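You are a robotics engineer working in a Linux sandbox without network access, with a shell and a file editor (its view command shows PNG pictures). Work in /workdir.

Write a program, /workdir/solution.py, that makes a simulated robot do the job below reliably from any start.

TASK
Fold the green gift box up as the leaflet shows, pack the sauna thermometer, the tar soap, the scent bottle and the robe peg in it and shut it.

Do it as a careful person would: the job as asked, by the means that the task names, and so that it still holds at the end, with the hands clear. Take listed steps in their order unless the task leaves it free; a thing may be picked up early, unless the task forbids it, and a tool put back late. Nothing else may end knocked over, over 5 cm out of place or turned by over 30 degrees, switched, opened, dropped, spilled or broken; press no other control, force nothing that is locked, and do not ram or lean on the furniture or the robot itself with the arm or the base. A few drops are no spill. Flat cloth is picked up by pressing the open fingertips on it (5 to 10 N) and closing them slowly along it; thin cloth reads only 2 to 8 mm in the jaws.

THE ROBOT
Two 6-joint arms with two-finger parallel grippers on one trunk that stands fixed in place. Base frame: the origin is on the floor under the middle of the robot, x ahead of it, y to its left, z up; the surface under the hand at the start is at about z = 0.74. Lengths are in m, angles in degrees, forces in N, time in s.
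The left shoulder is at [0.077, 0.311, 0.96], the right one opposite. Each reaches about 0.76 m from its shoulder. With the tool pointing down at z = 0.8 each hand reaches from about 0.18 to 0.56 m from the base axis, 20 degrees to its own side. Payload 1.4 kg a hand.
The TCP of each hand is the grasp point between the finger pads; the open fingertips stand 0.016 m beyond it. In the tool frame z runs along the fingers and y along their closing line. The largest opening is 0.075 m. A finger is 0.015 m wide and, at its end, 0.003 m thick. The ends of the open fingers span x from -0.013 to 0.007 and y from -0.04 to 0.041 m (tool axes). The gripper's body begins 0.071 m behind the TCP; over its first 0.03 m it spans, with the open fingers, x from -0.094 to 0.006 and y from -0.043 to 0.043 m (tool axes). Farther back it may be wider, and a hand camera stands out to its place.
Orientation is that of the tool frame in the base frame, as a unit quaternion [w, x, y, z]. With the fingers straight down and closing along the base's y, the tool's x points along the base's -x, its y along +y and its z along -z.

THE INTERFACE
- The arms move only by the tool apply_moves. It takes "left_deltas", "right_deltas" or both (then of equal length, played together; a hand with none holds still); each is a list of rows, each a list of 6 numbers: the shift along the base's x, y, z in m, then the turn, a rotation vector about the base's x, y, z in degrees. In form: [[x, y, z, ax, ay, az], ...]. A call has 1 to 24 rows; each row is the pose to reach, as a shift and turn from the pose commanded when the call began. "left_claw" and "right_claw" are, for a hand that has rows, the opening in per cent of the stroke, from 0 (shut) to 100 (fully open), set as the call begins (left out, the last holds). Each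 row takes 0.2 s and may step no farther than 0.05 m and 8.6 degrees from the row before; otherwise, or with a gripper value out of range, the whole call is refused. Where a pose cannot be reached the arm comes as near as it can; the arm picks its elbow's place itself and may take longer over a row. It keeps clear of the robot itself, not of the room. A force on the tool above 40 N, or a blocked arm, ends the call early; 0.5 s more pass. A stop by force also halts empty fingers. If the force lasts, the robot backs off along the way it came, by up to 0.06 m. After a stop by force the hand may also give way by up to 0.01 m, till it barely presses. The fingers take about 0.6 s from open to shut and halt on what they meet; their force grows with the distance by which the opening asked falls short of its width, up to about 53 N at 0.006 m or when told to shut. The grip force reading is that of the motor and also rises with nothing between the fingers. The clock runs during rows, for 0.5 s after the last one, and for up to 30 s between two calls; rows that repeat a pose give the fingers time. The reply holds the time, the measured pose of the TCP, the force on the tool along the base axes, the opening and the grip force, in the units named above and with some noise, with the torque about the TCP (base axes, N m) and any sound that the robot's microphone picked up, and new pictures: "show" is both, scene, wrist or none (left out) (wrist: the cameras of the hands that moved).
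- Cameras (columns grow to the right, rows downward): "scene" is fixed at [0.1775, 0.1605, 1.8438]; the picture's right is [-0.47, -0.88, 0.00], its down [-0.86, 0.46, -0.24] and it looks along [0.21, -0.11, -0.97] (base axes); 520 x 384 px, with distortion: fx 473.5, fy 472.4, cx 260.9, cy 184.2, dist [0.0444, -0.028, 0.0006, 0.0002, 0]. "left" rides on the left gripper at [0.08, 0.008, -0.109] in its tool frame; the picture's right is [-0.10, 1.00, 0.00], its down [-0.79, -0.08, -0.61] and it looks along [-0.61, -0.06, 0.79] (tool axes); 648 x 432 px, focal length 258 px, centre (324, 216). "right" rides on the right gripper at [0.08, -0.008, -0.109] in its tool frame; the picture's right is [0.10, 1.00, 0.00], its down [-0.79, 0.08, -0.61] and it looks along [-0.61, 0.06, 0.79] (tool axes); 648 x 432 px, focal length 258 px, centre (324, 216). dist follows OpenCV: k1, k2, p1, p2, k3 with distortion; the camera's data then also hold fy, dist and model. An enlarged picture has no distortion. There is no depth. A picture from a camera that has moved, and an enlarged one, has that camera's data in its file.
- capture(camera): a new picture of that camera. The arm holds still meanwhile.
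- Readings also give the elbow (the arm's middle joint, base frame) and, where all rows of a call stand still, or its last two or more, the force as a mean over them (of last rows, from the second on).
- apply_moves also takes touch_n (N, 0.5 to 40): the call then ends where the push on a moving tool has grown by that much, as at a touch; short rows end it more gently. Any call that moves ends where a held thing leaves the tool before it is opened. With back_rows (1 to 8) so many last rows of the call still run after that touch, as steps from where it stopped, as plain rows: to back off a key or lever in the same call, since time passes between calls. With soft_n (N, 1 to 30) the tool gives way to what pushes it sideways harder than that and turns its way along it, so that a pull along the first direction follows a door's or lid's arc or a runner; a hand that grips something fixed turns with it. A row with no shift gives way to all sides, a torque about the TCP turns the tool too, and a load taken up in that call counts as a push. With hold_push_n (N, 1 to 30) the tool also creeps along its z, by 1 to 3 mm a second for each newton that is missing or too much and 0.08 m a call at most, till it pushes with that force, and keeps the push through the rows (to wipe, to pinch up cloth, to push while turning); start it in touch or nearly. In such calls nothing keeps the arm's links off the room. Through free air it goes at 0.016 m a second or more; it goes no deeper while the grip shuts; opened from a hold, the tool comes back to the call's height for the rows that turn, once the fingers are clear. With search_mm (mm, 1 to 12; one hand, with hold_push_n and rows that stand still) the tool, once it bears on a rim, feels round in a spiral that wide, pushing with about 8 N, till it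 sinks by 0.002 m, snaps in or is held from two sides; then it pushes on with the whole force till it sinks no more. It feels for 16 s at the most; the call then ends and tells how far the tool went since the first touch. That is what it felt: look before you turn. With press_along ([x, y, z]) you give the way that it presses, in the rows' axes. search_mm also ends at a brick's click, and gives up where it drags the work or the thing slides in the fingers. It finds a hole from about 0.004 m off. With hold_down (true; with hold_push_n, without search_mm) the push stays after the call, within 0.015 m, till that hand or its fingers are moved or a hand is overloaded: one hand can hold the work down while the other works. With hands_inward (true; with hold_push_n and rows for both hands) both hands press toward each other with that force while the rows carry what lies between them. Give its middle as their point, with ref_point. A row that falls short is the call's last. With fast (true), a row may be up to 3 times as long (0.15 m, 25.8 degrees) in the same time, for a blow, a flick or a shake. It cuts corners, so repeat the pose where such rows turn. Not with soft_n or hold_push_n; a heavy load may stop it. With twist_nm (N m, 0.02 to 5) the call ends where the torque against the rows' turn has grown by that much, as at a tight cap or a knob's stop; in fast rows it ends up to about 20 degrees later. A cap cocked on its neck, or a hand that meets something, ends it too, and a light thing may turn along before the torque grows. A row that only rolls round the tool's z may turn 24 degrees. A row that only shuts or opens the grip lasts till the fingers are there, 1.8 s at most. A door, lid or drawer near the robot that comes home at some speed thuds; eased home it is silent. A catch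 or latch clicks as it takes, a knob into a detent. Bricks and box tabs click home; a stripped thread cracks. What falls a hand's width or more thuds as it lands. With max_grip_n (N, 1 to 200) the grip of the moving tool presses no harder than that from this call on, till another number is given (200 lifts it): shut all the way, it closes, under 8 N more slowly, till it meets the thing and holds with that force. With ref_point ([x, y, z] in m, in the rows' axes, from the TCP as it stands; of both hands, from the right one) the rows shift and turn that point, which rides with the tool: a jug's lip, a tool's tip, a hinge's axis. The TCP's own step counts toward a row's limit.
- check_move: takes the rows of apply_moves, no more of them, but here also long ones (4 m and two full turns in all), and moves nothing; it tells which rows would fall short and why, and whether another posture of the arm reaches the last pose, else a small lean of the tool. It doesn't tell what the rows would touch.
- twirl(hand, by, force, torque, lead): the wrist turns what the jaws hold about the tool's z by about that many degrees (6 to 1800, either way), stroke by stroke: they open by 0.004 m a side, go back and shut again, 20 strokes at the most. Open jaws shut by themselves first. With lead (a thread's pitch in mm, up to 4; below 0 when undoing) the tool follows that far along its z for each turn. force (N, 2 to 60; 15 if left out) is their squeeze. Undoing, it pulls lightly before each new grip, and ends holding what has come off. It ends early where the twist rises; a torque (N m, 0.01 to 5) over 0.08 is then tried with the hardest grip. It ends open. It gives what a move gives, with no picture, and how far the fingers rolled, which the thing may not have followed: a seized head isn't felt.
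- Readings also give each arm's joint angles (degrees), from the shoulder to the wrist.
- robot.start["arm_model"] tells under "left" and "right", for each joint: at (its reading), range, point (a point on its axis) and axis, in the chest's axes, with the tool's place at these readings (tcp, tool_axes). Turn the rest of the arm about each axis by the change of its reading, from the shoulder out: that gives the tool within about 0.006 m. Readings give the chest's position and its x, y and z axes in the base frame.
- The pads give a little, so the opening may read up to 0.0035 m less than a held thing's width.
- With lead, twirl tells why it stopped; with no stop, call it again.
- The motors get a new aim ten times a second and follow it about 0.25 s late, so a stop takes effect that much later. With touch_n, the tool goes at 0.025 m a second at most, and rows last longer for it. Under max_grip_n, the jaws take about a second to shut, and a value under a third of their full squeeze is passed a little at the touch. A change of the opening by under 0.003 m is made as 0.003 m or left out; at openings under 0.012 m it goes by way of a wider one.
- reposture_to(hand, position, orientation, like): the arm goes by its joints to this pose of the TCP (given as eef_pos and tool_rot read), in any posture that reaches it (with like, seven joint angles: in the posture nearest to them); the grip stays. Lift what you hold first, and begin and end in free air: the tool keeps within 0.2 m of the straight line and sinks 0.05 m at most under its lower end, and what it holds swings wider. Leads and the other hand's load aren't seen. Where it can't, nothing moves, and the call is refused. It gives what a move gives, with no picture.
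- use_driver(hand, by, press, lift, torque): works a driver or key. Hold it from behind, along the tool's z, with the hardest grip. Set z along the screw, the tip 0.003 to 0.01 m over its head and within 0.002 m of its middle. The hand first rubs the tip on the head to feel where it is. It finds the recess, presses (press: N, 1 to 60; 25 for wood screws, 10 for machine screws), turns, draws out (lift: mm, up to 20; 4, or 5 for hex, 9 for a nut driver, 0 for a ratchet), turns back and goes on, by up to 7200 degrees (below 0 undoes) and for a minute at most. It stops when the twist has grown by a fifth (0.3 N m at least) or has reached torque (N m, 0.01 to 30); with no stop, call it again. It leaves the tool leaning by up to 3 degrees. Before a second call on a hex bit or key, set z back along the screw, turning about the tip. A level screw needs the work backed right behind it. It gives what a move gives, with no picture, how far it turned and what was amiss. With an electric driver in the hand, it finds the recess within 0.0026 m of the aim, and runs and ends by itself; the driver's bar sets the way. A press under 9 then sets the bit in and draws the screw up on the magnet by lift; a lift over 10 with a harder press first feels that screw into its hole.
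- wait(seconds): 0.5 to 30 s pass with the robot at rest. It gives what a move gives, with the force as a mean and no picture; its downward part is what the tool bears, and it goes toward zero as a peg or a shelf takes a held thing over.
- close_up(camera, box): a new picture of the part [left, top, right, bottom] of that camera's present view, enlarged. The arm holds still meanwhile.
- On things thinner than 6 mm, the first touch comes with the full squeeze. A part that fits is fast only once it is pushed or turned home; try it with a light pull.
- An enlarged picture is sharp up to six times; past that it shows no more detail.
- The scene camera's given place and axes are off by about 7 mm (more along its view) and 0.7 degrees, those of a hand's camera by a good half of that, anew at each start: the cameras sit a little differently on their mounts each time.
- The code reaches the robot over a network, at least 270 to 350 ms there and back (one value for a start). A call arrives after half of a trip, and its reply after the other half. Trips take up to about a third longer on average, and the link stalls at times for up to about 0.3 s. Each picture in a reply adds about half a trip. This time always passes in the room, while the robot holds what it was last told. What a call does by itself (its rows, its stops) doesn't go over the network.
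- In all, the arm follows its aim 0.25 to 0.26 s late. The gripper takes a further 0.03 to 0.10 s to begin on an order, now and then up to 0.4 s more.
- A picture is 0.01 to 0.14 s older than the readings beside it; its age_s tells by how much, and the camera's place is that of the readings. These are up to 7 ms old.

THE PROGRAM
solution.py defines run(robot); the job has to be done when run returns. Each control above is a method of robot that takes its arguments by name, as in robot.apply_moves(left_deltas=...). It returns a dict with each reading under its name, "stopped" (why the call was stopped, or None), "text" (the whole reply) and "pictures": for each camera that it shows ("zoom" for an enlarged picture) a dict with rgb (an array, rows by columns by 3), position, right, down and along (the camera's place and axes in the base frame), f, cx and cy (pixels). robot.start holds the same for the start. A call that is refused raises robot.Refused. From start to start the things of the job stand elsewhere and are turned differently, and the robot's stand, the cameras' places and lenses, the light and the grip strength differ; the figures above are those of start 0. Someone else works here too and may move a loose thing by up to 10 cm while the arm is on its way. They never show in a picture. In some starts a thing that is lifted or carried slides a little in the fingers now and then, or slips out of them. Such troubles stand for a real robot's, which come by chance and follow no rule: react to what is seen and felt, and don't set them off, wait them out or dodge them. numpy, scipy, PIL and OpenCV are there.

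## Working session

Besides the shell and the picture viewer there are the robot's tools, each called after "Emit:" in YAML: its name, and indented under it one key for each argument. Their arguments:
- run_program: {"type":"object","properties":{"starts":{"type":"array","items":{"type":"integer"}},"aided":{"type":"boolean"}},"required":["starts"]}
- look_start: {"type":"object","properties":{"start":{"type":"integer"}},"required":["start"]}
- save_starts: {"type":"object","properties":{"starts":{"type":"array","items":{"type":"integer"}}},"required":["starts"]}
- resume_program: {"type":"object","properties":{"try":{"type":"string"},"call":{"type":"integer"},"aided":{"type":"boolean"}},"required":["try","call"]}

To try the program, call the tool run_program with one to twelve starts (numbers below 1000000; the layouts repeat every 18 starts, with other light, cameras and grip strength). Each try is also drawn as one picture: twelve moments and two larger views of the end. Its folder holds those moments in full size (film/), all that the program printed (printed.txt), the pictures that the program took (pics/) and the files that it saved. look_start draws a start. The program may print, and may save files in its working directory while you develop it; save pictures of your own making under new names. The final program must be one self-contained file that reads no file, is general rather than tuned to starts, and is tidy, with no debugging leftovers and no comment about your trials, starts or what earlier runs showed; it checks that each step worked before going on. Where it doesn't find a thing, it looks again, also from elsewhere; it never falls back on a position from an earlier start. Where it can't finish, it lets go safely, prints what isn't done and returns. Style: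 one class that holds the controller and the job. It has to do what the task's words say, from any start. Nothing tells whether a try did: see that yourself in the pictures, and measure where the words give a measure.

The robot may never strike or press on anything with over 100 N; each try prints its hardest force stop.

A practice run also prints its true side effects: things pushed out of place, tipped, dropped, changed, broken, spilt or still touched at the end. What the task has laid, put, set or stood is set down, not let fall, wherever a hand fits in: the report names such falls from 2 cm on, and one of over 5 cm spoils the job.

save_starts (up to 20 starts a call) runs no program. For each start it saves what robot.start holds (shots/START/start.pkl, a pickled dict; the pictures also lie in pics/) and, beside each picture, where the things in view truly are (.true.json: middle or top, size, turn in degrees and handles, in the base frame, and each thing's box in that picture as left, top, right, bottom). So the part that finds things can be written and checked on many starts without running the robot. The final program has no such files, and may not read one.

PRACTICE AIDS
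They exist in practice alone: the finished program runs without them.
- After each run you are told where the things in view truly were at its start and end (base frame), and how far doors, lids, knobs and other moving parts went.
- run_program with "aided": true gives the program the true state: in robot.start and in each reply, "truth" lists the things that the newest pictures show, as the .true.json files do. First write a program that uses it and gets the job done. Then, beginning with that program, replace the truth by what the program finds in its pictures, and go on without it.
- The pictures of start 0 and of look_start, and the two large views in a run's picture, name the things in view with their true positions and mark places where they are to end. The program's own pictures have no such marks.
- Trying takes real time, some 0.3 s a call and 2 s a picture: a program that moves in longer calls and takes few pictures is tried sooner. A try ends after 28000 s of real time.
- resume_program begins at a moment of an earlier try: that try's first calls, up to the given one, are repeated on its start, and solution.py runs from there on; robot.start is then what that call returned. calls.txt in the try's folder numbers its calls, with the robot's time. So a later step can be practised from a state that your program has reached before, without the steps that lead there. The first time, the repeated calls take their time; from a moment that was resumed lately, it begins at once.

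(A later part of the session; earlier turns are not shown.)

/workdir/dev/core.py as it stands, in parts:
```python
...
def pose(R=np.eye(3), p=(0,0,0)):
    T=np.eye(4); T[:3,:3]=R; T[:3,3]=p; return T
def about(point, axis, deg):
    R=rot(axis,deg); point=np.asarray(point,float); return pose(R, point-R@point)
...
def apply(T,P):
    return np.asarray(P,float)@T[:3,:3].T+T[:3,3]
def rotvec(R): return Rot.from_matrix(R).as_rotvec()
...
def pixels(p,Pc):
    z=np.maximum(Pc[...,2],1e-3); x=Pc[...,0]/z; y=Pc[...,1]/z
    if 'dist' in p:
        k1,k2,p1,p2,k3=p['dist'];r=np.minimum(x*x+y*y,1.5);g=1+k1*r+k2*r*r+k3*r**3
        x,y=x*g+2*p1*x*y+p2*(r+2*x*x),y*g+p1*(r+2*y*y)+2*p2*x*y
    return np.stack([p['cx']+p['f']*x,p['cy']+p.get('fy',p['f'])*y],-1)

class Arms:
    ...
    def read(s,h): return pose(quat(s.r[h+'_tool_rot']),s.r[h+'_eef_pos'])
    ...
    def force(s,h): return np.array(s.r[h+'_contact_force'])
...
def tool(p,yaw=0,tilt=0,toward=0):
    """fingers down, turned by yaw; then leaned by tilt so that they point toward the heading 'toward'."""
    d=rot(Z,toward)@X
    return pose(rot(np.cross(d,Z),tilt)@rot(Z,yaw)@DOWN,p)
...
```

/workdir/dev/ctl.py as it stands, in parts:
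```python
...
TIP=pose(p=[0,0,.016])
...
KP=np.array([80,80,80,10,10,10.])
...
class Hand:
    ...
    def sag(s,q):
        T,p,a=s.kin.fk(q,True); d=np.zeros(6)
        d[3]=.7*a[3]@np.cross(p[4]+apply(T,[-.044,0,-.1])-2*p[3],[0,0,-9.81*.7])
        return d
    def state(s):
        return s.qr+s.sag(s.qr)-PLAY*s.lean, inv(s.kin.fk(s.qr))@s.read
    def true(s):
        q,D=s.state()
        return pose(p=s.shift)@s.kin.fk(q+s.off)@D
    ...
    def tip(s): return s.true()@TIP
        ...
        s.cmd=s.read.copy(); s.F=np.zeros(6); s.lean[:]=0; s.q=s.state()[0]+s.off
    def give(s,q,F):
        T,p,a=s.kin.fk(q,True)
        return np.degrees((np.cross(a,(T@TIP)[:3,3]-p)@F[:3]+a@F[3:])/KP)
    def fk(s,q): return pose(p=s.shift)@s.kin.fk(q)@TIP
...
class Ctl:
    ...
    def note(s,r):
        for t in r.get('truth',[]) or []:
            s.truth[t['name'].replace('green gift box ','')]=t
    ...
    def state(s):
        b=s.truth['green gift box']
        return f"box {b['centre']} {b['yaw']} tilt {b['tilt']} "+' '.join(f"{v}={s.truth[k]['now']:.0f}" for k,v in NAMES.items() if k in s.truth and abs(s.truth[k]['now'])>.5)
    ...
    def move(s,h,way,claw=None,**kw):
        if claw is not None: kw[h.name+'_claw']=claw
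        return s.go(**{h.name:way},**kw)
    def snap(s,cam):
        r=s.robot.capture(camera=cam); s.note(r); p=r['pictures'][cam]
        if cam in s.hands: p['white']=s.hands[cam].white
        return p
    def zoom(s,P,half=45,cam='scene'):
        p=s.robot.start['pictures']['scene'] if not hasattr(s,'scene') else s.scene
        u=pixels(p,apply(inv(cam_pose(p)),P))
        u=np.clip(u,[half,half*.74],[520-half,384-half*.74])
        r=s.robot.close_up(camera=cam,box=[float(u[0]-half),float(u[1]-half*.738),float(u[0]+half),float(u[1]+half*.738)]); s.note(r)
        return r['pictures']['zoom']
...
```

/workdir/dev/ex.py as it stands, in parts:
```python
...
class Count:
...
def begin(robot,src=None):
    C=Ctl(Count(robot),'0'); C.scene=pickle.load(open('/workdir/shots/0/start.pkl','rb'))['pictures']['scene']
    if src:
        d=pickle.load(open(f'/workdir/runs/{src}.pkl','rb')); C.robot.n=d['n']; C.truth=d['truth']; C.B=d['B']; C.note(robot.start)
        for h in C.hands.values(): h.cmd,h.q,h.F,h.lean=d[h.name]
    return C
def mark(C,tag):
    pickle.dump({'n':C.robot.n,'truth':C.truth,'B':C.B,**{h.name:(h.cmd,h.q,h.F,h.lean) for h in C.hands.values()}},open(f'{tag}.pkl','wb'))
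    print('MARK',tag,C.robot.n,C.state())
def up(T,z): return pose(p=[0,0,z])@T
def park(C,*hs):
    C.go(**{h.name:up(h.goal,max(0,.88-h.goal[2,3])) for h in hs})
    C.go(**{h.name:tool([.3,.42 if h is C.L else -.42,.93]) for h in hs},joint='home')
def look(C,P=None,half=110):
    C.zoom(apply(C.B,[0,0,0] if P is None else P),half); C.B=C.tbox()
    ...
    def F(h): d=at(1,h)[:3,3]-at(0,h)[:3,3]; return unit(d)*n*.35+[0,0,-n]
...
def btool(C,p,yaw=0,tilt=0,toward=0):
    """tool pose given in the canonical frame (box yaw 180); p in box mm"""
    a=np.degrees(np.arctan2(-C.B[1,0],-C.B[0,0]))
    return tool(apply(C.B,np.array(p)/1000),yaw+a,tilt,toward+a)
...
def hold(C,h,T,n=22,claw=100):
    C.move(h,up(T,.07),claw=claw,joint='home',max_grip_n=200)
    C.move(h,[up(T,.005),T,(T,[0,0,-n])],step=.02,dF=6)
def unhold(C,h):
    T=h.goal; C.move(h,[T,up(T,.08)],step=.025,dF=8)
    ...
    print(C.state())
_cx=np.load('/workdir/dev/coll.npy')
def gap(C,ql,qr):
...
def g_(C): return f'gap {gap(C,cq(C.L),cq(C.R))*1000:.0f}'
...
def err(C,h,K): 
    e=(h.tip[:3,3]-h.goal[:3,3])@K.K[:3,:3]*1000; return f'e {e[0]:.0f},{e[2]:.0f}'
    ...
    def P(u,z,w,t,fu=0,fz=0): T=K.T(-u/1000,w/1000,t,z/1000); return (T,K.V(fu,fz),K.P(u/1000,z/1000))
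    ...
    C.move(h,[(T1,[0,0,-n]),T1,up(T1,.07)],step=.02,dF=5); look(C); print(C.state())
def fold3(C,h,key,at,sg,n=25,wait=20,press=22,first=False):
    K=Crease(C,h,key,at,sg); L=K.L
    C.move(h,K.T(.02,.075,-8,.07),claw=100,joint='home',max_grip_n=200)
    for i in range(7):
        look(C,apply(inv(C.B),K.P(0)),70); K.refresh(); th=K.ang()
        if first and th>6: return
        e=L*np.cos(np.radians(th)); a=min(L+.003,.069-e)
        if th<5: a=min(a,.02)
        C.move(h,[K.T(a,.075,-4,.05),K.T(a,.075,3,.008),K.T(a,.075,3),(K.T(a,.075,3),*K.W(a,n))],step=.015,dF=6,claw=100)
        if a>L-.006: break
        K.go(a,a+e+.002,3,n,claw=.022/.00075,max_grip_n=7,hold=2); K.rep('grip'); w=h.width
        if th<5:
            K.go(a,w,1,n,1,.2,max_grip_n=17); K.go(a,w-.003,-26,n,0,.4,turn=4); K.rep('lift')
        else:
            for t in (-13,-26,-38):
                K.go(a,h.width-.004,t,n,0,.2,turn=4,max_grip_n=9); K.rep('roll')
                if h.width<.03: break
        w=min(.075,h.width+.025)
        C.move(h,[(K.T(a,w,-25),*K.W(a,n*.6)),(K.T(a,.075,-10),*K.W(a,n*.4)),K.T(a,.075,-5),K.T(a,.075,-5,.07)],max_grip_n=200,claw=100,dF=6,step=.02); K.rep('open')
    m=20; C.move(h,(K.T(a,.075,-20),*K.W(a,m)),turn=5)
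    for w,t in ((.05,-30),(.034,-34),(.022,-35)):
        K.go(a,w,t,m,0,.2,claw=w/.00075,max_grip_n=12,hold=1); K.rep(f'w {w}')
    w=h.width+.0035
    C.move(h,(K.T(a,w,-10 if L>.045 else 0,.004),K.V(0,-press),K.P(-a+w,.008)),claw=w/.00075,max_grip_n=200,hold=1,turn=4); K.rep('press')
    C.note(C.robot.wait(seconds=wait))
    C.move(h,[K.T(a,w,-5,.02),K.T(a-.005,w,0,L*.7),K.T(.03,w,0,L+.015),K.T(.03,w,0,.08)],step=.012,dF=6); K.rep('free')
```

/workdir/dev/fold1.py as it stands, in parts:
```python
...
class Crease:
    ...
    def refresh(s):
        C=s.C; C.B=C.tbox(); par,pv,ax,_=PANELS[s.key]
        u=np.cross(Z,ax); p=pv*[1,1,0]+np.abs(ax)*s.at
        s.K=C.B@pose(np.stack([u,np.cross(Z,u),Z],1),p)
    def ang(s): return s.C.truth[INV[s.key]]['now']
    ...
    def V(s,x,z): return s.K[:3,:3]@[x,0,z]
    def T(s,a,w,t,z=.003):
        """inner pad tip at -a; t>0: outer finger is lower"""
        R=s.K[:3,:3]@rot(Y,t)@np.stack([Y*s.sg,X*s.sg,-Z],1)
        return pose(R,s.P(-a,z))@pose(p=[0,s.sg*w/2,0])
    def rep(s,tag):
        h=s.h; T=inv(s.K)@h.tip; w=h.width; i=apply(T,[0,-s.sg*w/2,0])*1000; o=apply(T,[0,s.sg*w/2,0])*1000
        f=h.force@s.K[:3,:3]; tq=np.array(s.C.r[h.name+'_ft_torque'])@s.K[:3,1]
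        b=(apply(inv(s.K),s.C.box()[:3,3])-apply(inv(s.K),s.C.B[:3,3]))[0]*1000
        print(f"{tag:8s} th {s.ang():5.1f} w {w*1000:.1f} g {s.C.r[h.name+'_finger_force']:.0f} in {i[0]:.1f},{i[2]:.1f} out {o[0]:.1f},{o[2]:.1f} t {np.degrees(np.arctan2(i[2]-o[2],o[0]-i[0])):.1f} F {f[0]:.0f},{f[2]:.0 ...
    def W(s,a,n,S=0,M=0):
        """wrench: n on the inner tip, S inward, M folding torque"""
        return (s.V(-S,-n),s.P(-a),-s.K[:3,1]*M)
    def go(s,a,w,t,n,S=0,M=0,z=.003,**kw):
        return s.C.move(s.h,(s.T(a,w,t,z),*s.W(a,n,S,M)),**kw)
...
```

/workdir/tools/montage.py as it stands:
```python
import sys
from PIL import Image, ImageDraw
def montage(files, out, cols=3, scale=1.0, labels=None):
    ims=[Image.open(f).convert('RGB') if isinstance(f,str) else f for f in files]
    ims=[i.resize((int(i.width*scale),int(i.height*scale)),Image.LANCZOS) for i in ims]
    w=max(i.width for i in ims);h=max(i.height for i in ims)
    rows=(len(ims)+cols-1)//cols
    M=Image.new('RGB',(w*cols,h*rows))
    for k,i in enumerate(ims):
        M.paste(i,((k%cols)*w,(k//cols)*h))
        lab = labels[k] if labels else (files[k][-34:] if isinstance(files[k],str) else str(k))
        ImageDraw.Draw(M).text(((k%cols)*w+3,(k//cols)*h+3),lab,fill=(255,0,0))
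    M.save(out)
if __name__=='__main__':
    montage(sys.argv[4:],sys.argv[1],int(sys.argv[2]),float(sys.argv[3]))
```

Emit:
resume_program:
  try: "037_start0"
  call: 14
  aided: true

```text
start 0: the program crashed; ended at 141 s after 46 calls; force stops 0; side effects: wj box is still touched; picture: runs/039_start0/film.png
truly, at the start (base frame, m): green gift box middle [0.347, 0.009, 0.741], turned -166.0 degrees; sauna thermometer middle [0.52, 0.206, 0.752], turned 115.0 degrees; green gift box inside top [0.348, 0.008, 0.743], turned -166.0 degrees; tar soap middle [0.466, 0.365, 0.752], turned -55.0 degrees; scent bottle middle [0.255, -0.38, 0.752], turned -120.0 degrees; robe peg middle [0.385, -0.379, 0.755], turned 104.0 degrees; green gift box lid middle [0.396, -0.191, 0.741], turned to 0.0 degrees (shut 90.0, open 0.0); green gift box right lid wing middle [0.285, -0.222, 0.741], turned to 0.0 degrees (shut 90.0, open 0.0); green gift box back wall middle [0.372, -0.094, 0.741], turned to -0.0 degrees (shut 90.0, open 0.0); green gift box right back ear middle [0.25, -0.123, 0.741], turned to 0.0 degrees (shut 90.0, open 0.0); green gift box lid flap middle [0.419, -0.284, 0.741], turned to 0.0 degrees (shut 90.0, open 0.0); green gift box left lid wing middle [0.509, -0.167, 0.741], turned to 0.0 degrees (shut 90.0, open 0.0); green gift box left back ear middle [0.494, -0.063, 0.741], turned to 0.0 degrees (shut 90.0, open 0.0); green gift box right side middle [0.225, -0.021, 0.741], turned to 0.0 degrees (shut 90.0, open 0.0); green gift box left side middle [0.469, 0.039, 0.741], turned to 0.0 degrees (shut 90.0, open 0.0); green gift box front wall middle [0.322, 0.112, 0.741], turned to -0.0 degrees (shut 90.0, open 0.0)
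truly, at the end (base frame, m): green gift box middle [0.371, 0.028, 0.741], turned -172.0 degrees; sauna thermometer middle [0.52, 0.206, 0.752], turned 115.0 degrees; green gift box inside top [0.372, 0.026, 0.743], turned -172.0 degrees; tar soap middle [0.466, 0.365, 0.752], turned -55.0 degrees; scent bottle middle [0.255, -0.38, 0.752], turned -120.0 degrees; robe peg middle [0.385, -0.379, 0.755], turned 104.0 degrees; green gift box right side middle [0.247, 0.01, 0.742], turned to 0.2 degrees (shut 90.0, open 0.0); green gift box right front ear middle [0.232, 0.117, 0.742], turned to 0.2 degrees (shut 90.0, open 0.0); green gift box right back ear middle [0.262, -0.094, 0.742], turned to 0.2 degrees (shut 90.0, open 0.0); green gift box front wall middle [0.356, 0.133, 0.742], turned to 0.2 degrees (shut 90.0, open 0.0); green gift box wall top middle [0.353, 0.16, 0.742], turned to 0.1 degrees (shut 90.0, open 0.0); green gift box inner wall middle [0.349, 0.186, 0.742], turned to 0.0 degrees (shut 90.0, open 0.0); green gift box back wall middle [0.386, -0.077, 0.742], turned to 0.0 degrees (shut 90.0, open 0.0); green gift box left side middle [0.477, 0.043, 0.765], turned to 78.2 degrees (shut 90.0, open 0.0); green gift box left front ear middle [0.462, 0.149, 0.765], turned to -1.2 degrees (shut 90.0, open 0.0); green gift box right lid wing middle [0.286, -0.196, 0.742], turned to 0.1 degrees (shut 90.0, open 0.0)
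truly, parts that move: green gift box lid turns from 90 (shut) to 0 (open) degrees: 0 at the start, 0 to 0 on the way, 0 at the end; green gift box right lid wing turns from 90 (shut) to 0 (open) degrees: 0 at the start, 0 to 0.1 on the way, 0.1 at the end; green gift box back wall turns from 90 (shut) to 0 (open) degrees: -0 at the start, -0 to 0.1 on the way, 0 at the end; green gift box right back ear turns from 90 (shut) to 0 (open) degrees: 0 at the start, 0 to 0.2 on the way, 0.2 at the end; green gift box lid flap turns from 90 (shut) to 0 (open) degrees: 0 at the start, 0 to 0.1 on the way, 0.1 at the end; green gift box left lid wing turns from 90 (shut) to 0 (open) degrees: 0 at the start, 0 to 0 on the way, 0 at the end; green gift box left back ear turns from 90 (shut) to 0 (open) degrees: 0 at the start, -4.1 to 0 on the way, -1.3 at the end; green gift box right side turns from 90 (shut) to 0 (open) degrees: 0 at the start, 0 to 0.2 on the way, 0.2 at the end
grip     th   0.0 w 66.7 g 6 in -17.7,-1.0 out 48.9,-3.7 t 2.3 F -2,21 M 0.48 box 2
lift     th  13.7 w 41.0 g 0 in -15.9,0.8 out 21.1,18.4 t -25.4 F 1,18 M 0.27 box 2
open     th  13.7 w 74.9 g 0 in -20.2,70.5 out 54.4,77.0 t -4.9 F -4,-2 M -0.08 box 2
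grip     th  13.7 w 69.8 g 6 in -19.9,-0.6 out 49.8,-3.2 t 2.2 F 0,21 M 0.31 box 1
roll     th  35.9 w 61.2 g 9 in -19.2,0.4 out 40.4,14.2 t -13.0 F 3,23 M 0.72 box 1
roll     th  47.8 w 51.9 g 6 in -17.0,0.2 out 29.4,23.4 t -26.6 F 2,18 M 0.27 box -2
roll     th  51.4 w 43.7 g 6 in -15.3,-0.5 out 19.1,26.6 t -38.2 F 7,17 M 0.22 box -8
open     th  21.2 w 74.9 g 0 in -21.7,71.0 out 52.9,77.5 t -5.0 F -2,-2 M -0.04 box -8
grip     th  21.2 w 66.3 g 10 in -21.0,-0.8 out 45.3,-3.5 t 2.3 F -5,22 M 0.46 box 1
roll     th  46.3 w 59.7 g 7 in -21.4,0.5 out 36.6,14.4 t -13.5 F 3,21 M 0.55 box 1
roll     th  63.3 w 51.5 g 6 in -21.5,-0.2 out 24.8,22.4 t -26.0 F 3,21 M 0.34 box 0
roll     th  72.3 w 43.7 g 6 in -17.7,-0.4 out 16.9,26.3 t -37.8 F 6,18 M 0.16 box -3
open     th  34.4 w 74.9 g 0 in -24.1,70.6 out 50.6,76.6 t -4.6 F -3,-2 M -0.10 box -4
grip     th  36.1 w 65.5 g 7 in -26.3,-0.3 out 39.2,-3.0 t 2.4 F 2,21 M 0.50 box 2
roll     th  92.4 w 34.7 g 1 in -27.0,0.7 out 7.0,7.5 t -11.3 F -1,21 M 0.34 box 2
roll     th 125.8 w 21.1 g 5 in -28.8,0.6 out -9.7,9.5 t -24.9 F -1,21 M -0.12 box 2
open     th  62.9 w 74.5 g 0 in -28.8,70.4 out 45.4,76.8 t -4.9 F -0,-2 M -0.06 box 2
w 0.05   th  99.3 w 56.2 g 0 in -49.0,2.1 out -0.4,30.3 t -30.1 F 1,16 M 0.26 box -0
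w 0.034  th 124.6 w 35.5 g 0 in -48.0,1.9 out -18.5,21.6 t -33.8 F 2,14 M -0.14 box -0
w 0.022  th 137.4 w 25.4 g 5 in -44.2,2.5 out -23.7,17.4 t -36.0 F 3,16 M -0.14 box -0
press    th 135.0 w 29.3 g 4 in -40.3,1.0 out -11.5,6.7 t -11.2 F 0,20 M -0.38 box -0
free     th  78.7 w 28.5 g 0 in -30.2,78.9 out -1.7,78.7 t 0.3 F -4,-2 M -0.06 box -27
MARK far 50 box [0.335, 0.019, 0.742] -170.0 tilt 0 sideL=79 fearL=-1 bearL=-1
slide err [33.  2.  0.] -0.5
slide err [ 8. -3.  0.] 1.7
slide err [ 1. -3.  0.] 0.5
box [0.371, 0.028, 0.741] -172.0 tilt 0 sideL=78 fearL=-1 bearL=-1
   TEXT ["left hand out of reach, approached as far as the arm can: row 11 (row 11: the arm would meet the robot's body; short by 0.008 m and 2.0 degrees)"]
out of reach
```

```bash
cd /workdir; sed -n 14,26p runs/039_start0/calls.txt | tr '\n' ';'; cat > solution.py <<'EOF'
import sys; sys.path.insert(0,'/workdir/dev')
from ex import *
def run(robot):
    C=begin(robot,'037_start0/drag'); L,R=C.L,C.R; h=L; n=25
    C.move(R,tool([.43,-.17,.76],100,35,100),claw=0,joint='home')
    K=Crease(C,h,'sideL',-.05,1)
    def pic():
        p=C.r['pictures'].get('right') or C.p0; C.p0=p
        u=pixels(p,apply(inv(R.true()@R.mount),K.P(.005,.03)))
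        r=C.robot.close_up(camera='right',box=[u[0]-54,u[1]-36,u[0]+54,u[1]+36]); C.note(r)
        print('   pivot',(apply(inv(K.K),C.truth['left side']['pivot'])*1000).round(1),C.truth['left side']['axis'])
    C.p0=C.snap('right')
    C.move(h,K.T(.02,.075,-8,.07),claw=100,joint='home',max_grip_n=200)
    for i in range(2):
        look(C,apply(inv(C.B),K.P(0)),70); K.refresh(); th=K.ang()
        e=K.L*np.cos(np.radians(th)); a=min(.02,.069-e)
        C.move(h,[K.T(a,.075,-4,.05),K.T(a,.075,3,.008),K.T(a,.075,3),(K.T(a,.075,3),*K.W(a,n))],step=.015,dF=6,claw=100)
        K.go(a,a+e+.002,3,n,claw=.022/.00075,max_grip_n=7,hold=2); K.rep('grip'); w=h.width; pic()
        if th<5:
            K.go(a,w,1,n,1,.2,max_grip_n=17); K.go(a,w-.003,-15,n,0,.4,turn=4); K.rep('lift'); pic()
        else:
            for t in (-13,-26,-38):
                K.go(a,h.width-.004,t,n,0,.2,turn=4,max_grip_n=9); K.rep('roll'); pic()
        w=min(.075,h.width+.025)
        C.move(h,[(K.T(a,w,-25),*K.W(a,n*.6)),(K.T(a,.075,-10),*K.W(a,n*.4)),K.T(a,.075,-5),K.T(a,.075,-5,.07)],max_grip_n=200,claw=100,dF=6,step=.02); K.rep('open')
EOF
```

```text
14 28.8 s apply_moves;15 31.3 s apply_moves;16 31.6 s close_up;17 35.0 s apply_moves;18 36.4 s apply_moves;19 37.5 s apply_moves;20 40.5 s apply_moves;21 43.5 s apply_moves;22 43.9 s close_up;23 47.3 s apply_moves;24 48.7 s apply_moves;25 50.4 s apply_moves;26 52.5 s apply_moves;
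```

Emit:
resume_program:
  try: "037_start0"
  call: 14
  aided: true

```text
start 0: the program ran to its end; ended at 65 s after 22 calls; force stops 0; side effects: none; picture: runs/040_start0/film.png
truly, at the start (base frame, m): green gift box middle [0.347, 0.009, 0.741], turned -166.0 degrees; sauna thermometer middle [0.52, 0.206, 0.752], turned 115.0 degrees; green gift box inside top [0.348, 0.008, 0.743], turned -166.0 degrees; tar soap middle [0.466, 0.365, 0.752], turned -55.0 degrees; scent bottle middle [0.255, -0.38, 0.752], turned -120.0 degrees; robe peg middle [0.385, -0.379, 0.755], turned 104.0 degrees; green gift box lid middle [0.396, -0.191, 0.741], turned to 0.0 degrees (shut 90.0, open 0.0); green gift box right lid wing middle [0.285, -0.222, 0.741], turned to 0.0 degrees (shut 90.0, open 0.0); green gift box back wall middle [0.372, -0.094, 0.741], turned to -0.0 degrees (shut 90.0, open 0.0); green gift box right back ear middle [0.25, -0.123, 0.741], turned to 0.0 degrees (shut 90.0, open 0.0); green gift box lid flap middle [0.419, -0.284, 0.741], turned to 0.0 degrees (shut 90.0, open 0.0); green gift box left lid wing middle [0.509, -0.167, 0.741], turned to 0.0 degrees (shut 90.0, open 0.0); green gift box left back ear middle [0.494, -0.063, 0.741], turned to 0.0 degrees (shut 90.0, open 0.0); green gift box right side middle [0.225, -0.021, 0.741], turned to 0.0 degrees (shut 90.0, open 0.0); green gift box left side middle [0.469, 0.039, 0.741], turned to 0.0 degrees (shut 90.0, open 0.0); green gift box front wall middle [0.322, 0.112, 0.741], turned to -0.0 degrees (shut 90.0, open 0.0)
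truly, at the end (base frame, m): green gift box middle [0.364, 0.026, 0.742], turned -174.0 degrees; sauna thermometer middle [0.52, 0.206, 0.752], turned 115.0 degrees; green gift box inside top [0.364, 0.024, 0.743], turned -174.0 degrees; tar soap middle [0.466, 0.365, 0.752], turned -55.0 degrees; scent bottle middle [0.255, -0.38, 0.752], turned -120.0 degrees; robe peg middle [0.385, -0.379, 0.755], turned 104.0 degrees; green gift box lid middle [0.385, -0.18, 0.742], turned to -0.0 degrees (shut 90.0, open 0.0); green gift box left lid wing middle [0.5, -0.171, 0.742], turned to 0.2 degrees (shut 90.0, open 0.0); green gift box left side middle [0.488, 0.038, 0.749], turned to 18.9 degrees (shut 90.0, open 0.0); green gift box left front ear middle [0.477, 0.145, 0.749], turned to 0.1 degrees (shut 90.0, open 0.0); green gift box lid flap middle [0.394, -0.275, 0.742], turned to 0.1 degrees (shut 90.0, open 0.0); green gift box back wall middle [0.375, -0.08, 0.742], turned to 0.0 degrees (shut 90.0, open 0.0); green gift box left back ear middle [0.498, -0.067, 0.749], turned to 0.1 degrees (shut 90.0, open 0.0); green gift box front wall middle [0.353, 0.131, 0.742], turned to 0.3 degrees (shut 90.0, open 0.0); green gift box right lid wing middle [0.27, -0.194, 0.742], turned to 0.1 degrees (shut 90.0, open 0.0); green gift box wall top middle [0.351, 0.158, 0.742], turned to 0.1 degrees (shut 90.0, open 0.0)
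truly, parts that move: green gift box lid turns from 90 (shut) to 0 (open) degrees: 0 at the start, -0.1 to 0 on the way, -0 at the end; green gift box right lid wing turns from 90 (shut) to 0 (open) degrees: 0 at the start, 0 to 0.1 on the way, 0.1 at the end; green gift box back wall turns from 90 (shut) to 0 (open) degrees: -0 at the start, -0 to -0 on the way, 0 at the end; green gift box right back ear turns from 90 (shut) to 0 (open) degrees: 0 at the start, 0 to 0 on the way, 0 at the end; green gift box lid flap turns from 90 (shut) to 0 (open) degrees: 0 at the start, 0 to 0.1 on the way, 0.1 at the end; green gift box left lid wing turns from 90 (shut) to 0 (open) degrees: 0 at the start, 0 to 0.2 on the way, 0.2 at the end; green gift box left back ear turns from 90 (shut) to 0 (open) degrees: 0 at the start, 0 to 0.1 on the way, 0.1 at the end; green gift box right side turns from 90 (shut) to 0 (open) degrees: 0 at the start, 0 to 0 on the way, 0 at the end
grip     th   0.1 w 67.5 g 6 in -16.6,-0.9 out 50.8,-3.6 t 2.3 F 1,22 M 0.32 box 3
   pivot [  2.8 -50.6   1. ] [0.08, -1.0, 0.0]
lift     th  25.6 w 63.6 g 9 in -17.9,0.6 out 43.4,17.5 t -15.4 F 1,20 M 0.74 box 3
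   pivot [  2.8 -50.6   1. ] [0.08, -1.0, 0.0]
open     th   7.2 w 74.9 g 0 in -19.7,70.6 out 54.9,77.1 t -5.0 F -1,-2 M -0.07 box 2
grip     th   7.2 w 67.1 g 6 in -17.0,-0.7 out 50.1,-3.4 t 2.3 F 1,22 M 0.30 box 1
   pivot [  1.2 -50.2   1. ] [0.08, -1.0, 0.0]
roll     th  28.0 w 60.8 g 7 in -18.0,0.3 out 41.3,13.8 t -12.8 F 3,22 M 0.85 box 0
   pivot [  1.2 -50.2   1. ] [0.08, -1.0, 0.0]
roll     th  42.6 w 52.3 g 6 in -16.5,-0.3 out 30.4,22.8 t -26.3 F 4,19 M 0.43 box -1
   pivot [ -0.8 -50.    1. ] [0.08, -1.0, 0.0]
roll     th  45.3 w 44.5 g 6 in -14.5,-1.1 out 20.7,26.2 t -37.8 F 6,18 M 0.17 box -7
   pivot [ -6.9 -50.5   1. ] [0.1, -1.0, 0.0]
open     th  18.9 w 74.9 g 0 in -20.6,70.1 out 54.0,76.2 t -4.7 F -5,-1 M -0.10 box -8
```

```bash
cd /workdir; d=$(ls -d runs/*/ | tail -1); ls $d/pics | grep png; python3 - <<EOF
import sys,glob; sys.path.insert(0,'tools')
from montage import montage
from PIL import Image
f=[x for x in sorted(glob.glob('$d/pics/*zoom.png')) if Image.open(x).width>600]
montage(f,'view/a.png',3,.75)
EOF
```

```text
025_right.png
027_zoom.png
031_zoom.png
035_zoom.png
037_zoom.png
041_zoom.png
043_zoom.png
046_zoom.png
048_zoom.png
```

View /workdir/view/a.png

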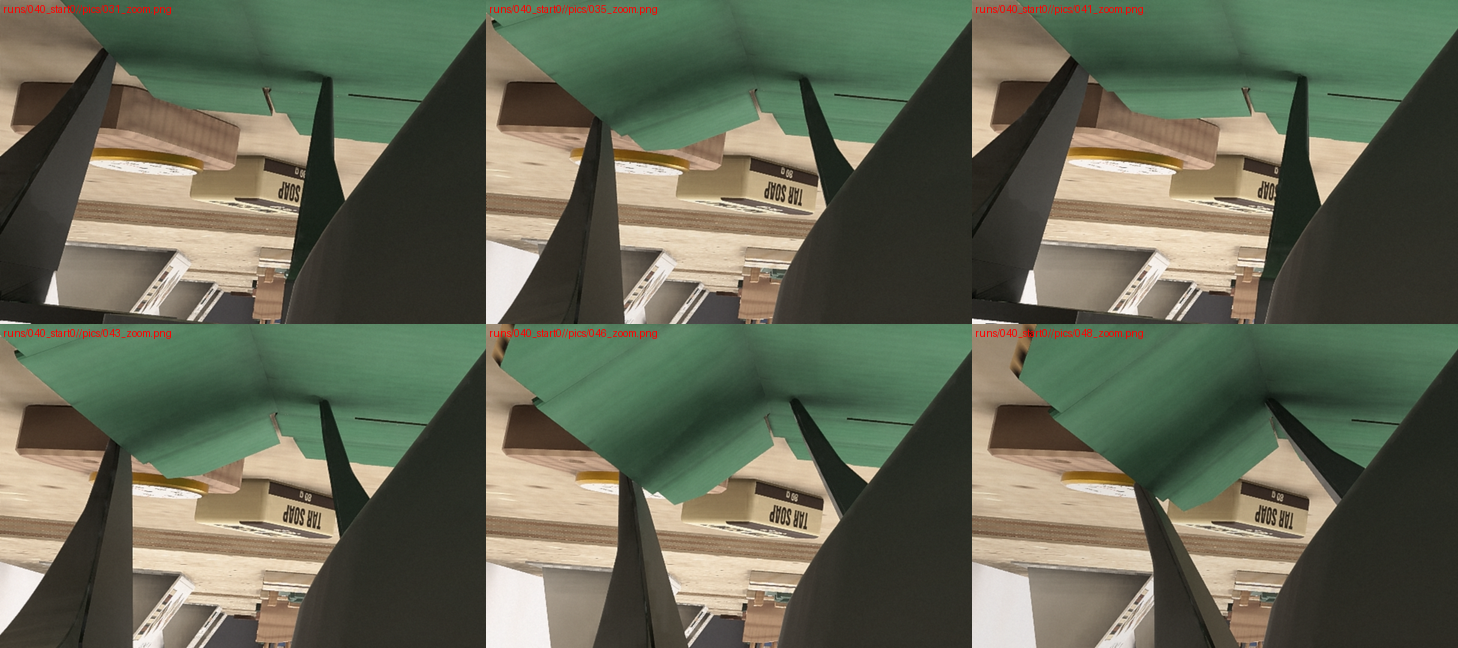

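```bash
cd /workdir; python3 - <<'EOF'
s=open('dev/ctl.py').read()
s=s.replace("return s.qr+s.sag(s.qr)-PLAY*s.lean,","return s.qr+s.sag(s.qr)-PLAY*s.lean-FLEX*s.torque(s.qr,s.F),")
s=s.replace("""    def give(s,q,F):
        T,p,a=s.kin.fk(q,True)
        return np.degrees((np.cross(a,(T@TIP)[:3,3]-p)@F[:3]+a@F[3:])/KP)""","""    def torque(s,q,F):
        T,p,a=s.kin.fk(q,True)
        return np.cross(a,(T@TIP)[:3,3]-p)@F[:3]+a@F[3:]
    def give(s,q,F): return s.torque(q,F)*(np.degrees(1/KP)+FLEX)""")
s=s.replace("APEX=np","FLEX=np.array([.02,.02,.02,.7,.7,.7])\nAPEX=np")
open('dev/ctl.py','w').write(s)
s=open('dev/ex.py').read()
s=s[:s.index('def fold3')]+'''def fold3(C,h,key,at,sg,goal=90,wait=15,first=False):
    K=Crease(C,h,key,at,sg); L=K.L
    C.move(h,K.T(.02,.075,-8,.07),claw=100,joint='home',max_grip_n=200)
    for i in range(9):
        look(C,apply(inv(C.B),K.P(0)),70); K.refresh(); th=K.ang()
        if first and th>6 or th>goal: return
        e=L*np.cos(np.radians(th)); a=min(L+.01,.069-e); n=25
        if th<5: a=min(a,.02)
        if a>L-.006: n=20
        C.move(h,[K.T(a,.075,-4,.05),K.T(a,.075,3,.008),K.T(a,.075,3),(K.T(a,.075,3),*K.W(a,n))],step=.015,dF=6,claw=100)
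        if a>L-.006:
            C.move(h,(K.T(a,.075,-18),*K.W(a,n)),turn=5)
            for w,t in ((.05,-30),(.034,-34),(.021,-35)):
                K.go(a,w,t,n,0,.2,claw=w/.00075,max_grip_n=14,hold=1)
            K.rep('swept'); w=h.width
            if a>L+.004:
                t=-22 if L>.045 else -3
                C.move(h,(K.T(a,w,t,.005),K.V(0,-24),K.P(-a+w,.01)),hold=1,turn=4); K.rep('press')
            C.note(C.robot.wait(seconds=wait)); t=-30
        else:
            K.go(a,a+e+.002,3,n,claw=.022/.00075,max_grip_n=7,hold=2); K.rep('grip'); w=h.width
            if th<5:
                t=-22; K.go(a,w,1,n,1,.2,max_grip_n=17); K.go(a,w-.003,t,n,0,.4,turn=4); K.rep('lift')
            else:
                for t in (-15,-42):
                    K.go(a,h.width-(.006 if t>-20 else .012),t,n,0,.2,turn=4,max_grip_n=10); K.rep('roll')
                    if h.width<.036: break
            C.note(C.robot.wait(seconds=4))
        w=min(.075,h.width+.025)
        C.move(h,[(K.T(a,w,t*.8),*K.W(a,n*.6)),(K.T(a,.075,t*.4),*K.W(a,n*.5)),K.T(a,.075,-5),K.T(a,.075,-5,.07)],max_grip_n=200,claw=100,dF=6,step=.02); K.rep('open')
def shift(C,h,key,at,sg,x,y,yaw):
    K=Crease(C,h,key,at,sg); T=K.T(0,0,0,.024); T1=pose(rot(Z,yaw),[x,y,.74])@inv(C.B)@T
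    C.move(h,up(T,.055),claw=50,joint='home',max_grip_n=200); C.move(h,T,step=.02); C.move(h,T,claw=0,max_grip_n=20,hold=2)
    C.move(h,T1,step=.012,turn=3); print('shift err',((h.tip[:3,3]-T1[:3,3])*1000).round(),h.width)
    C.move(h,[T1,T1,up(T1,.055)],claw=50,max_grip_n=200,step=.02); look(C); print(C.state())
'''
open('dev/ex.py','w').write(s)
EOF
cat > solution.py <<'EOF'
import sys; sys.path.insert(0,'/workdir/dev')
from ex import *
def run(robot):
    C=begin(robot,'037_start0/drag'); L,R=C.L,C.R
    fold3(C,L,'sideL',-.05,1); mark(C,'far')
    shift(C,L,'sideL',-.03,1,.378,.03,180)
    fold3(C,L,'sideR',-.03,-1); park(C,L); look(C); mark(C,'near')
EOF
```

```text
(no output)
```

Emit:
resume_program:
  try: "037_start0"
  call: 14
  aided: true

```text
start 0: the program crashed; ended at 218 s after 72 calls; force stops 2, the hardest at 40 N; side effects: wj box is still touched; picture: runs/041_start0/film.png
truly, at the start (base frame, m): green gift box middle [0.347, 0.009, 0.741], turned -166.0 degrees; sauna thermometer middle [0.52, 0.206, 0.752], turned 115.0 degrees; green gift box inside top [0.348, 0.008, 0.743], turned -166.0 degrees; tar soap middle [0.466, 0.365, 0.752], turned -55.0 degrees; scent bottle middle [0.255, -0.38, 0.752], turned -120.0 degrees; robe peg middle [0.385, -0.379, 0.755], turned 104.0 degrees; green gift box lid middle [0.396, -0.191, 0.741], turned to 0.0 degrees (shut 90.0, open 0.0); green gift box right lid wing middle [0.285, -0.222, 0.741], turned to 0.0 degrees (shut 90.0, open 0.0); green gift box back wall middle [0.372, -0.094, 0.741], turned to -0.0 degrees (shut 90.0, open 0.0); green gift box right back ear middle [0.25, -0.123, 0.741], turned to 0.0 degrees (shut 90.0, open 0.0); green gift box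 lid flap middle [0.419, -0.284, 0.741], turned to 0.0 degrees (shut 90.0, open 0.0); green gift box left lid wing middle [0.509, -0.167, 0.741], turned to 0.0 degrees (shut 90.0, open 0.0); green gift box left back ear middle [0.494, -0.063, 0.741], turned to 0.0 degrees (shut 90.0, open 0.0); green gift box right side middle [0.225, -0.021, 0.741], turned to 0.0 degrees (shut 90.0, open 0.0); green gift box left side middle [0.469, 0.039, 0.741], turned to 0.0 degrees (shut 90.0, open 0.0); green gift box front wall middle [0.322, 0.112, 0.741], turned to -0.0 degrees (shut 90.0, open 0.0)
truly, at the end (base frame, m): green gift box middle [0.363, 0.023, 0.741], turned 180.0 degrees; sauna thermometer middle [0.52, 0.206, 0.752], turned 115.0 degrees; green gift box inside top [0.363, 0.022, 0.743], turned 180.0 degrees; tar soap middle [0.466, 0.365, 0.752], turned -55.0 degrees; scent bottle middle [0.255, -0.38, 0.752], turned -120.0 degrees; robe peg middle [0.385, -0.379, 0.755], turned 104.0 degrees; green gift box right side middle [0.237, 0.024, 0.742], turned to 0.1 degrees (shut 90.0, open 0.0); green gift box right front ear middle [0.237, 0.131, 0.742], turned to 0.3 degrees (shut 90.0, open 0.0); green gift box right back ear middle [0.237, -0.082, 0.742], turned to 0.2 degrees (shut 90.0, open 0.0); green gift box front wall middle [0.363, 0.129, 0.742], turned to 0.2 degrees (shut 90.0, open 0.0); green gift box wall top middle [0.363, 0.157, 0.742], turned to 0.1 degrees (shut 90.0, open 0.0); green gift box inner wall middle [0.363, 0.183, 0.742], turned to 0.0 degrees (shut 90.0, open 0.0); green gift box back wall middle [0.362, -0.082, 0.742], turned to 0.3 degrees (shut 90.0, open 0.0); green gift box left side middle [0.468, 0.023, 0.765], turned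 to 80.0 degrees (shut 90.0, open 0.0); green gift box right lid wing middle [0.247, -0.186, 0.742], turned to 0.1 degrees (shut 90.0, open 0.0); green gift box left front ear middle [0.47, 0.131, 0.765], turned to -2.0 degrees (shut 90.0, open 0.0)
truly, parts that move: green gift box lid turns from 90 (shut) to 0 (open) degrees: 0 at the start, 0 to 0 on the way, 0 at the end; green gift box right lid wing turns from 90 (shut) to 0 (open) degrees: 0 at the start, 0 to 0.1 on the way, 0.1 at the end; green gift box back wall turns from 90 (shut) to 0 (open) degrees: -0 at the start, -0.7 to 1.7 on the way, 0.3 at the end; green gift box right back ear turns from 90 (shut) to 0 (open) degrees: 0 at the start, 0 to 0.2 on the way, 0.2 at the end; green gift box lid flap turns from 90 (shut) to 0 (open) degrees: 0 at the start, 0 to 0.1 on the way, 0.1 at the end; green gift box left lid wing turns from 90 (shut) to 0 (open) degrees: 0 at the start, 0 to 0.9 on the way, 0.9 at the end; green gift box left back ear turns from 90 (shut) to 0 (open) degrees: 0 at the start, -12.3 to 0.1 on the way, -2.1 at the end; green gift box right side turns from 90 (shut) to 0 (open) degrees: 0 at the start, 0 to 0.1 on the way, 0.1 at the end
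36.3 t -44.3 F -1,2 M -0.06 box -3
open     th  24.9 w 74.9 g 0 in -29.3,65.2 out 45.5,68.6 t -2.6 F -2,-1 M -0.04 box -6
grip     th  -0.0 w 46.0 g 5 in -6.2,2.1 out 39.8,1.2 t 1.2 F -3,26 M -0.12 box -1
roll     th  11.3 w 23.8 g 0 in -2.2,1.9 out 20.5,9.0 t -17.3 F 4,22 M 0.20 box -1
open     th  11.4 w 74.9 g 0 in -30.5,64.7 out 44.3,67.9 t -2.5 F -3,-1 M -0.07 box -5
grip     th   1.6 w 56.2 g 0 in -12.2,2.9 out 44.0,0.9 t 2.0 F -5,25 M -0.71 box -0
roll     th  10.8 w 23.8 g 0 in -2.6,1.9 out 20.3,8.4 t -15.8 F 3,23 M 0.20 box -0
open     th  10.9 w 74.9 g 0 in -27.5,63.6 out 47.4,67.2 t -2.7 F 1,-1 M -0.09 box -2
   TEXT ['stopped in row 12 (left hand): the force on the tool passed its limit at 40 N (the readings are from after the stop); the commanded pose is now the measured one']
   STOPPED stopped in row 12 (left hand): the force on the tool passed its limit at 40 N (the readings are from after the stop); the commanded pose is now the measured one
grip     th  11.9 w 57.7 g 5 in -14.6,2.2 out 43.0,-0.8 t 3.1 F 1,25 M 0.74 box -1
roll     th  36.1 w 52.3 g 8 in -9.5,2.5 out 40.4,18.2 t -17.5 F 3,23 M 0.52 box -1
roll     th  59.8 w 43.3 g 7 in -3.6,5.5 out 27.1,36.0 t -44.9 F 6,23 M 0.25 box -2
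open     th  30.9 w 74.9 g 0 in -17.8,66.0 out 56.8,73.0 t -5.3 F -1,-1 M -0.11 box -3
grip     th  30.9 w 68.3 g 4 in -27.2,2.2 out 41.0,-1.3 t 2.9 F -1,26 M 0.51 box 0
roll     th  86.9 w 37.1 g 2 in -22.6,2.7 out 13.5,11.4 t -13.6 F 0,25 M 0.44 box 1
roll     th 125.7 w 22.2 g 0 in -24.7,2.0 out -8.1,16.8 t -41.7 F -1,28 M 0.20 box 1
open     th  72.3 w 74.5 g 0 in -25.6,65.9 out 48.6,72.4 t -5.0 F 1,-1 M -0.03 box 1
swept    th 142.6 w 25.0 g 6 in -42.9,6.6 out -23.3,22.1 t -38.5 F 2,19 M -0.37 box 1
   TEXT ['stopped in row 2 (left hand): the held thing left the tool; the commanded pose is now the measured one']
   STOPPED stopped in row 2 (left hand): the held thing left the tool; the commanded pose is now the measured one
press    th 118.4 w 20.3 g 1 in -30.6,11.1 out -14.2,23.2 t -36.4 F 1,2 M -0.10 box -5
open     th  79.9 w 74.9 g 0 in -64.8,64.0 out 10.0,66.0 t -1.5 F 2,-1 M -0.06 box -18
MARK far 77 box [0.327, 0.009, 0.742] -167.0 tilt 0 sideL=80 fearL=-2 bearL=-2 wingL=1
shift err [-15.  -2. -10.] 0.0023
box [0.363, 0.023, 0.742] 180.0 tilt 0 sideL=80 fearL=-2 bearL=-2 wingL=1
   TEXT ["left hand out of reach, approached as far as the arm can: row 8 (row 8: the arm would meet the robot's body; short by 0.006 m and 1.0 degrees)"]
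out of reach
```

```bash
cd /workdir; d=$(ls -d runs/*/ | tail -1); head -22 $d/printed.txt | cut -c1-200
```

```text
grip     th   0.1 w 67.1 g 9 in -20.9,2.1 out 46.1,-1.2 t 2.9 F 2,23 M 0.67 box 2
lift     th  11.4 w 53.8 g 0 in -13.6,3.3 out 35.9,24.4 t -23.1 F 1,21 M 0.48 box 1
open     th  11.4 w 74.9 g 0 in -20.5,70.7 out 54.2,77.0 t -4.8 F -4,-2 M -0.05 box 3
grip     th  11.3 w 65.5 g 10 in -20.8,2.2 out 44.6,-1.2 t 3.0 F -0,22 M 0.49 box 2
roll     th  34.7 w 56.9 g 9 in -13.8,3.0 out 40.8,19.0 t -16.3 F 0,21 M 0.52 box -0
   TEXT ['stopped in row 7 (left hand): the arm was blocked; the commanded pose is now the measured one']
   STOPPED stopped in row 7 (left hand): the arm was blocked; the commanded pose is now the measured one
roll     th  24.9 w 38.6 g 0 in -7.8,7.4 out 20.3,33.9 t -43.5 F 1,0 M -0.07 box -7
open     th  24.9 w 74.9 g 0 in -26.5,65.1 out 48.3,68.8 t -2.8 F -4,-1 M -0.00 box -9
grip     th   0.0 w 47.6 g 4 in -5.4,2.1 out 42.2,1.3 t 1.0 F 0,23 M -0.15 box -0
roll     th   7.6 w 21.5 g 0 in -0.5,1.6 out 20.1,8.0 t -17.3 F 3,21 M 0.13 box -0
open     th  11.6 w 74.9 g 0 in -30.7,65.8 out 44.1,69.4 t -2.7 F -1,-3 M -0.06 box -6
   TEXT ['stopped in row 10 (left hand): the force on the tool passed its limit at 40 N (the readings are from after the stop); the commanded pose is now the measured one']
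   STOPPED stopped in row 10 (left hand): the force on the tool passed its limit at 40 N (the readings are from after the stop); the commanded pose is now the measured one
grip     th  12.1 w 59.3 g 4 in -16.2,2.1 out 43.0,-0.9 t 3.0 F 2,23 M 0.81 box -0
roll     th  35.6 w 51.5 g 8 in -9.2,2.5 out 40.0,17.6 t -17.0 F 3,21 M 0.58 box -1
   TEXT ['stopped in row 7 (left hand): the arm was blocked; the commanded pose is now the measured one']
   STOPPED stopped in row 7 (left hand): the arm was blocked; the commanded pose is now the measured one
roll     th  25.6 w 41.3 g 0 in -3.8,7.5 out 25.7,36.3 t -44.3 F -1,2 M -0.06 box -3
open     th  24.9 w 74.9 g 0 in -29.3,65.2 out 45.5,68.6 t -2.6 F -2,-1 M -0.04 box -6
grip     th  -0.0 w 46.0 g 5 in -6.2,2.1 out 39.8,1.2 t 1.2 F -3,26 M -0.12 box -1
roll     th  11.3 w 23.8 g 0 in -2.2,1.9 out 20.5,9.0 t -17.3 F 4,22 M 0.20 box -1
```

```bash
cd /workdir
cat >> dev/ex.py <<'EOF'
def sweep(C,h,key,at,sg,H=10,V=4.5,tilt=0,wait=15,press=20,end=160):
    """outer pad lifts the edge; tilt: lean about the closing line"""
    K=Crease(C,h,key,at,sg); L=K.L; th0=K.ang(); B0=C.box()
    def P(u,z,w,t,fu=0,fz=0):
        T=K.T(0,w,t,0); o=apply(T,[0,sg*w/2,0]); T=pose(p=K.P(u,z)-o)@T
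        T=about(K.P(u,z),K.K[:3,0],tilt)@T
        return (T,K.V(fu,fz),K.P(u,z))
    def step(way,**kw):
        C.move(h,way,**{'step':.01,**kw}); B=C.box()
        print(err(C,h,K),f'th {K.ang():.0f} F',(h.force@K.K[:3,:3])[[0,2]].round(),'box',((B[:3,3]-B0[:3,3])*1000).round()[:2],round(np.degrees(rotvec(B[:3,:3]@B0[:3,:3].T)[2])),g_(C))
    w=.075; e=L*np.cos(np.radians(th0)); dep=min(.012,L*np.sin(np.radians(th0)))
    C.move(h,P(e+.007,.07,w,-3)[0],claw=100,joint='home',max_grip_n=200)
    z0=L*np.sin(np.radians(th0))-dep
    C.move(h,[P(e+.008,z0+.01,w,3),P(e+.007,z0,w,3.5,0,-2 if th0<4 else 0)],step=.015)
    step([P(e,z0,w,3.5,-2,-2 if th0<4 else 0),P(e,z0,w,3.5,-H,-1)])
    def arc(th,H,V,d=0): a=np.radians(th); return P(L*np.cos(a),L*np.sin(a)-dep-d,w,3.5,-H,V)
    step([arc(th0,H,V),arc(th0+8,H,V)],dF=1.5)
    step([arc(t,H*.8,V*.6) for t in (20,30) if t>th0+8] or arc(th0+10,H*.7,V*.5))
    step([arc(45,5,1,.002),arc(60,4,0,.005),arc(80,4,0,.01-dep)])
    r=L-.01
    def face(th,w,t,f): a=np.radians(th); return P(r*np.cos(a)+.0015*np.sin(a),.0015+r*np.sin(a)-.0015*np.cos(a),w,t,-f*np.sin(a),f*np.cos(a))
    step([face(100,.05,0,4),face(120,.03,0,5)],claw=40)
    step([face(135,0,0,6),face(147,0,0,8)],claw=0)
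    step([face(end,0,0,press)],hold=1)
    C.note(C.robot.wait(seconds=wait))
    step([face(150,0,0,0),face(120,0,0,0),face(95,0,0,0),P(.02,L+.01,0,0),P(.02,.08,0,0)],step=.015,dF=6)
EOF
cat > solution.py <<'EOF'
import sys; sys.path.insert(0,'/workdir/dev')
from ex import *
def run(robot):
    C=begin(robot,'037_start0/drag'); L,R=C.L,C.R
    look(C)
    hold(C,R,btool(C,[30,85,3],90,25,90),n=20); look(C)
    sweep(C,L,'sideL',-.04,1,tilt=15); print(C.state())
    unhold(C,R); park(C,L,R); look(C); mark(C,'far')
EOF
python3 - <<'EOF'
import sys; sys.path.insert(0,'/workdir/dev')
from ex import *
# sign of the tilt for sideL: which way does the tool point?
B=pose(rot(Z,180),[.37,.03,.74]); par,pv,ax,_=PANELS['sideL']; u=np.cross(Z,ax); K=B@pose(np.stack([u,np.cross(Z,u),Z],1))
print(K[:3,0],rot(K[:3,0],15)@-Z)
EOF
```

```text
[ 1. -0.  0.] [ 0.      0.2588 -0.9659]
```

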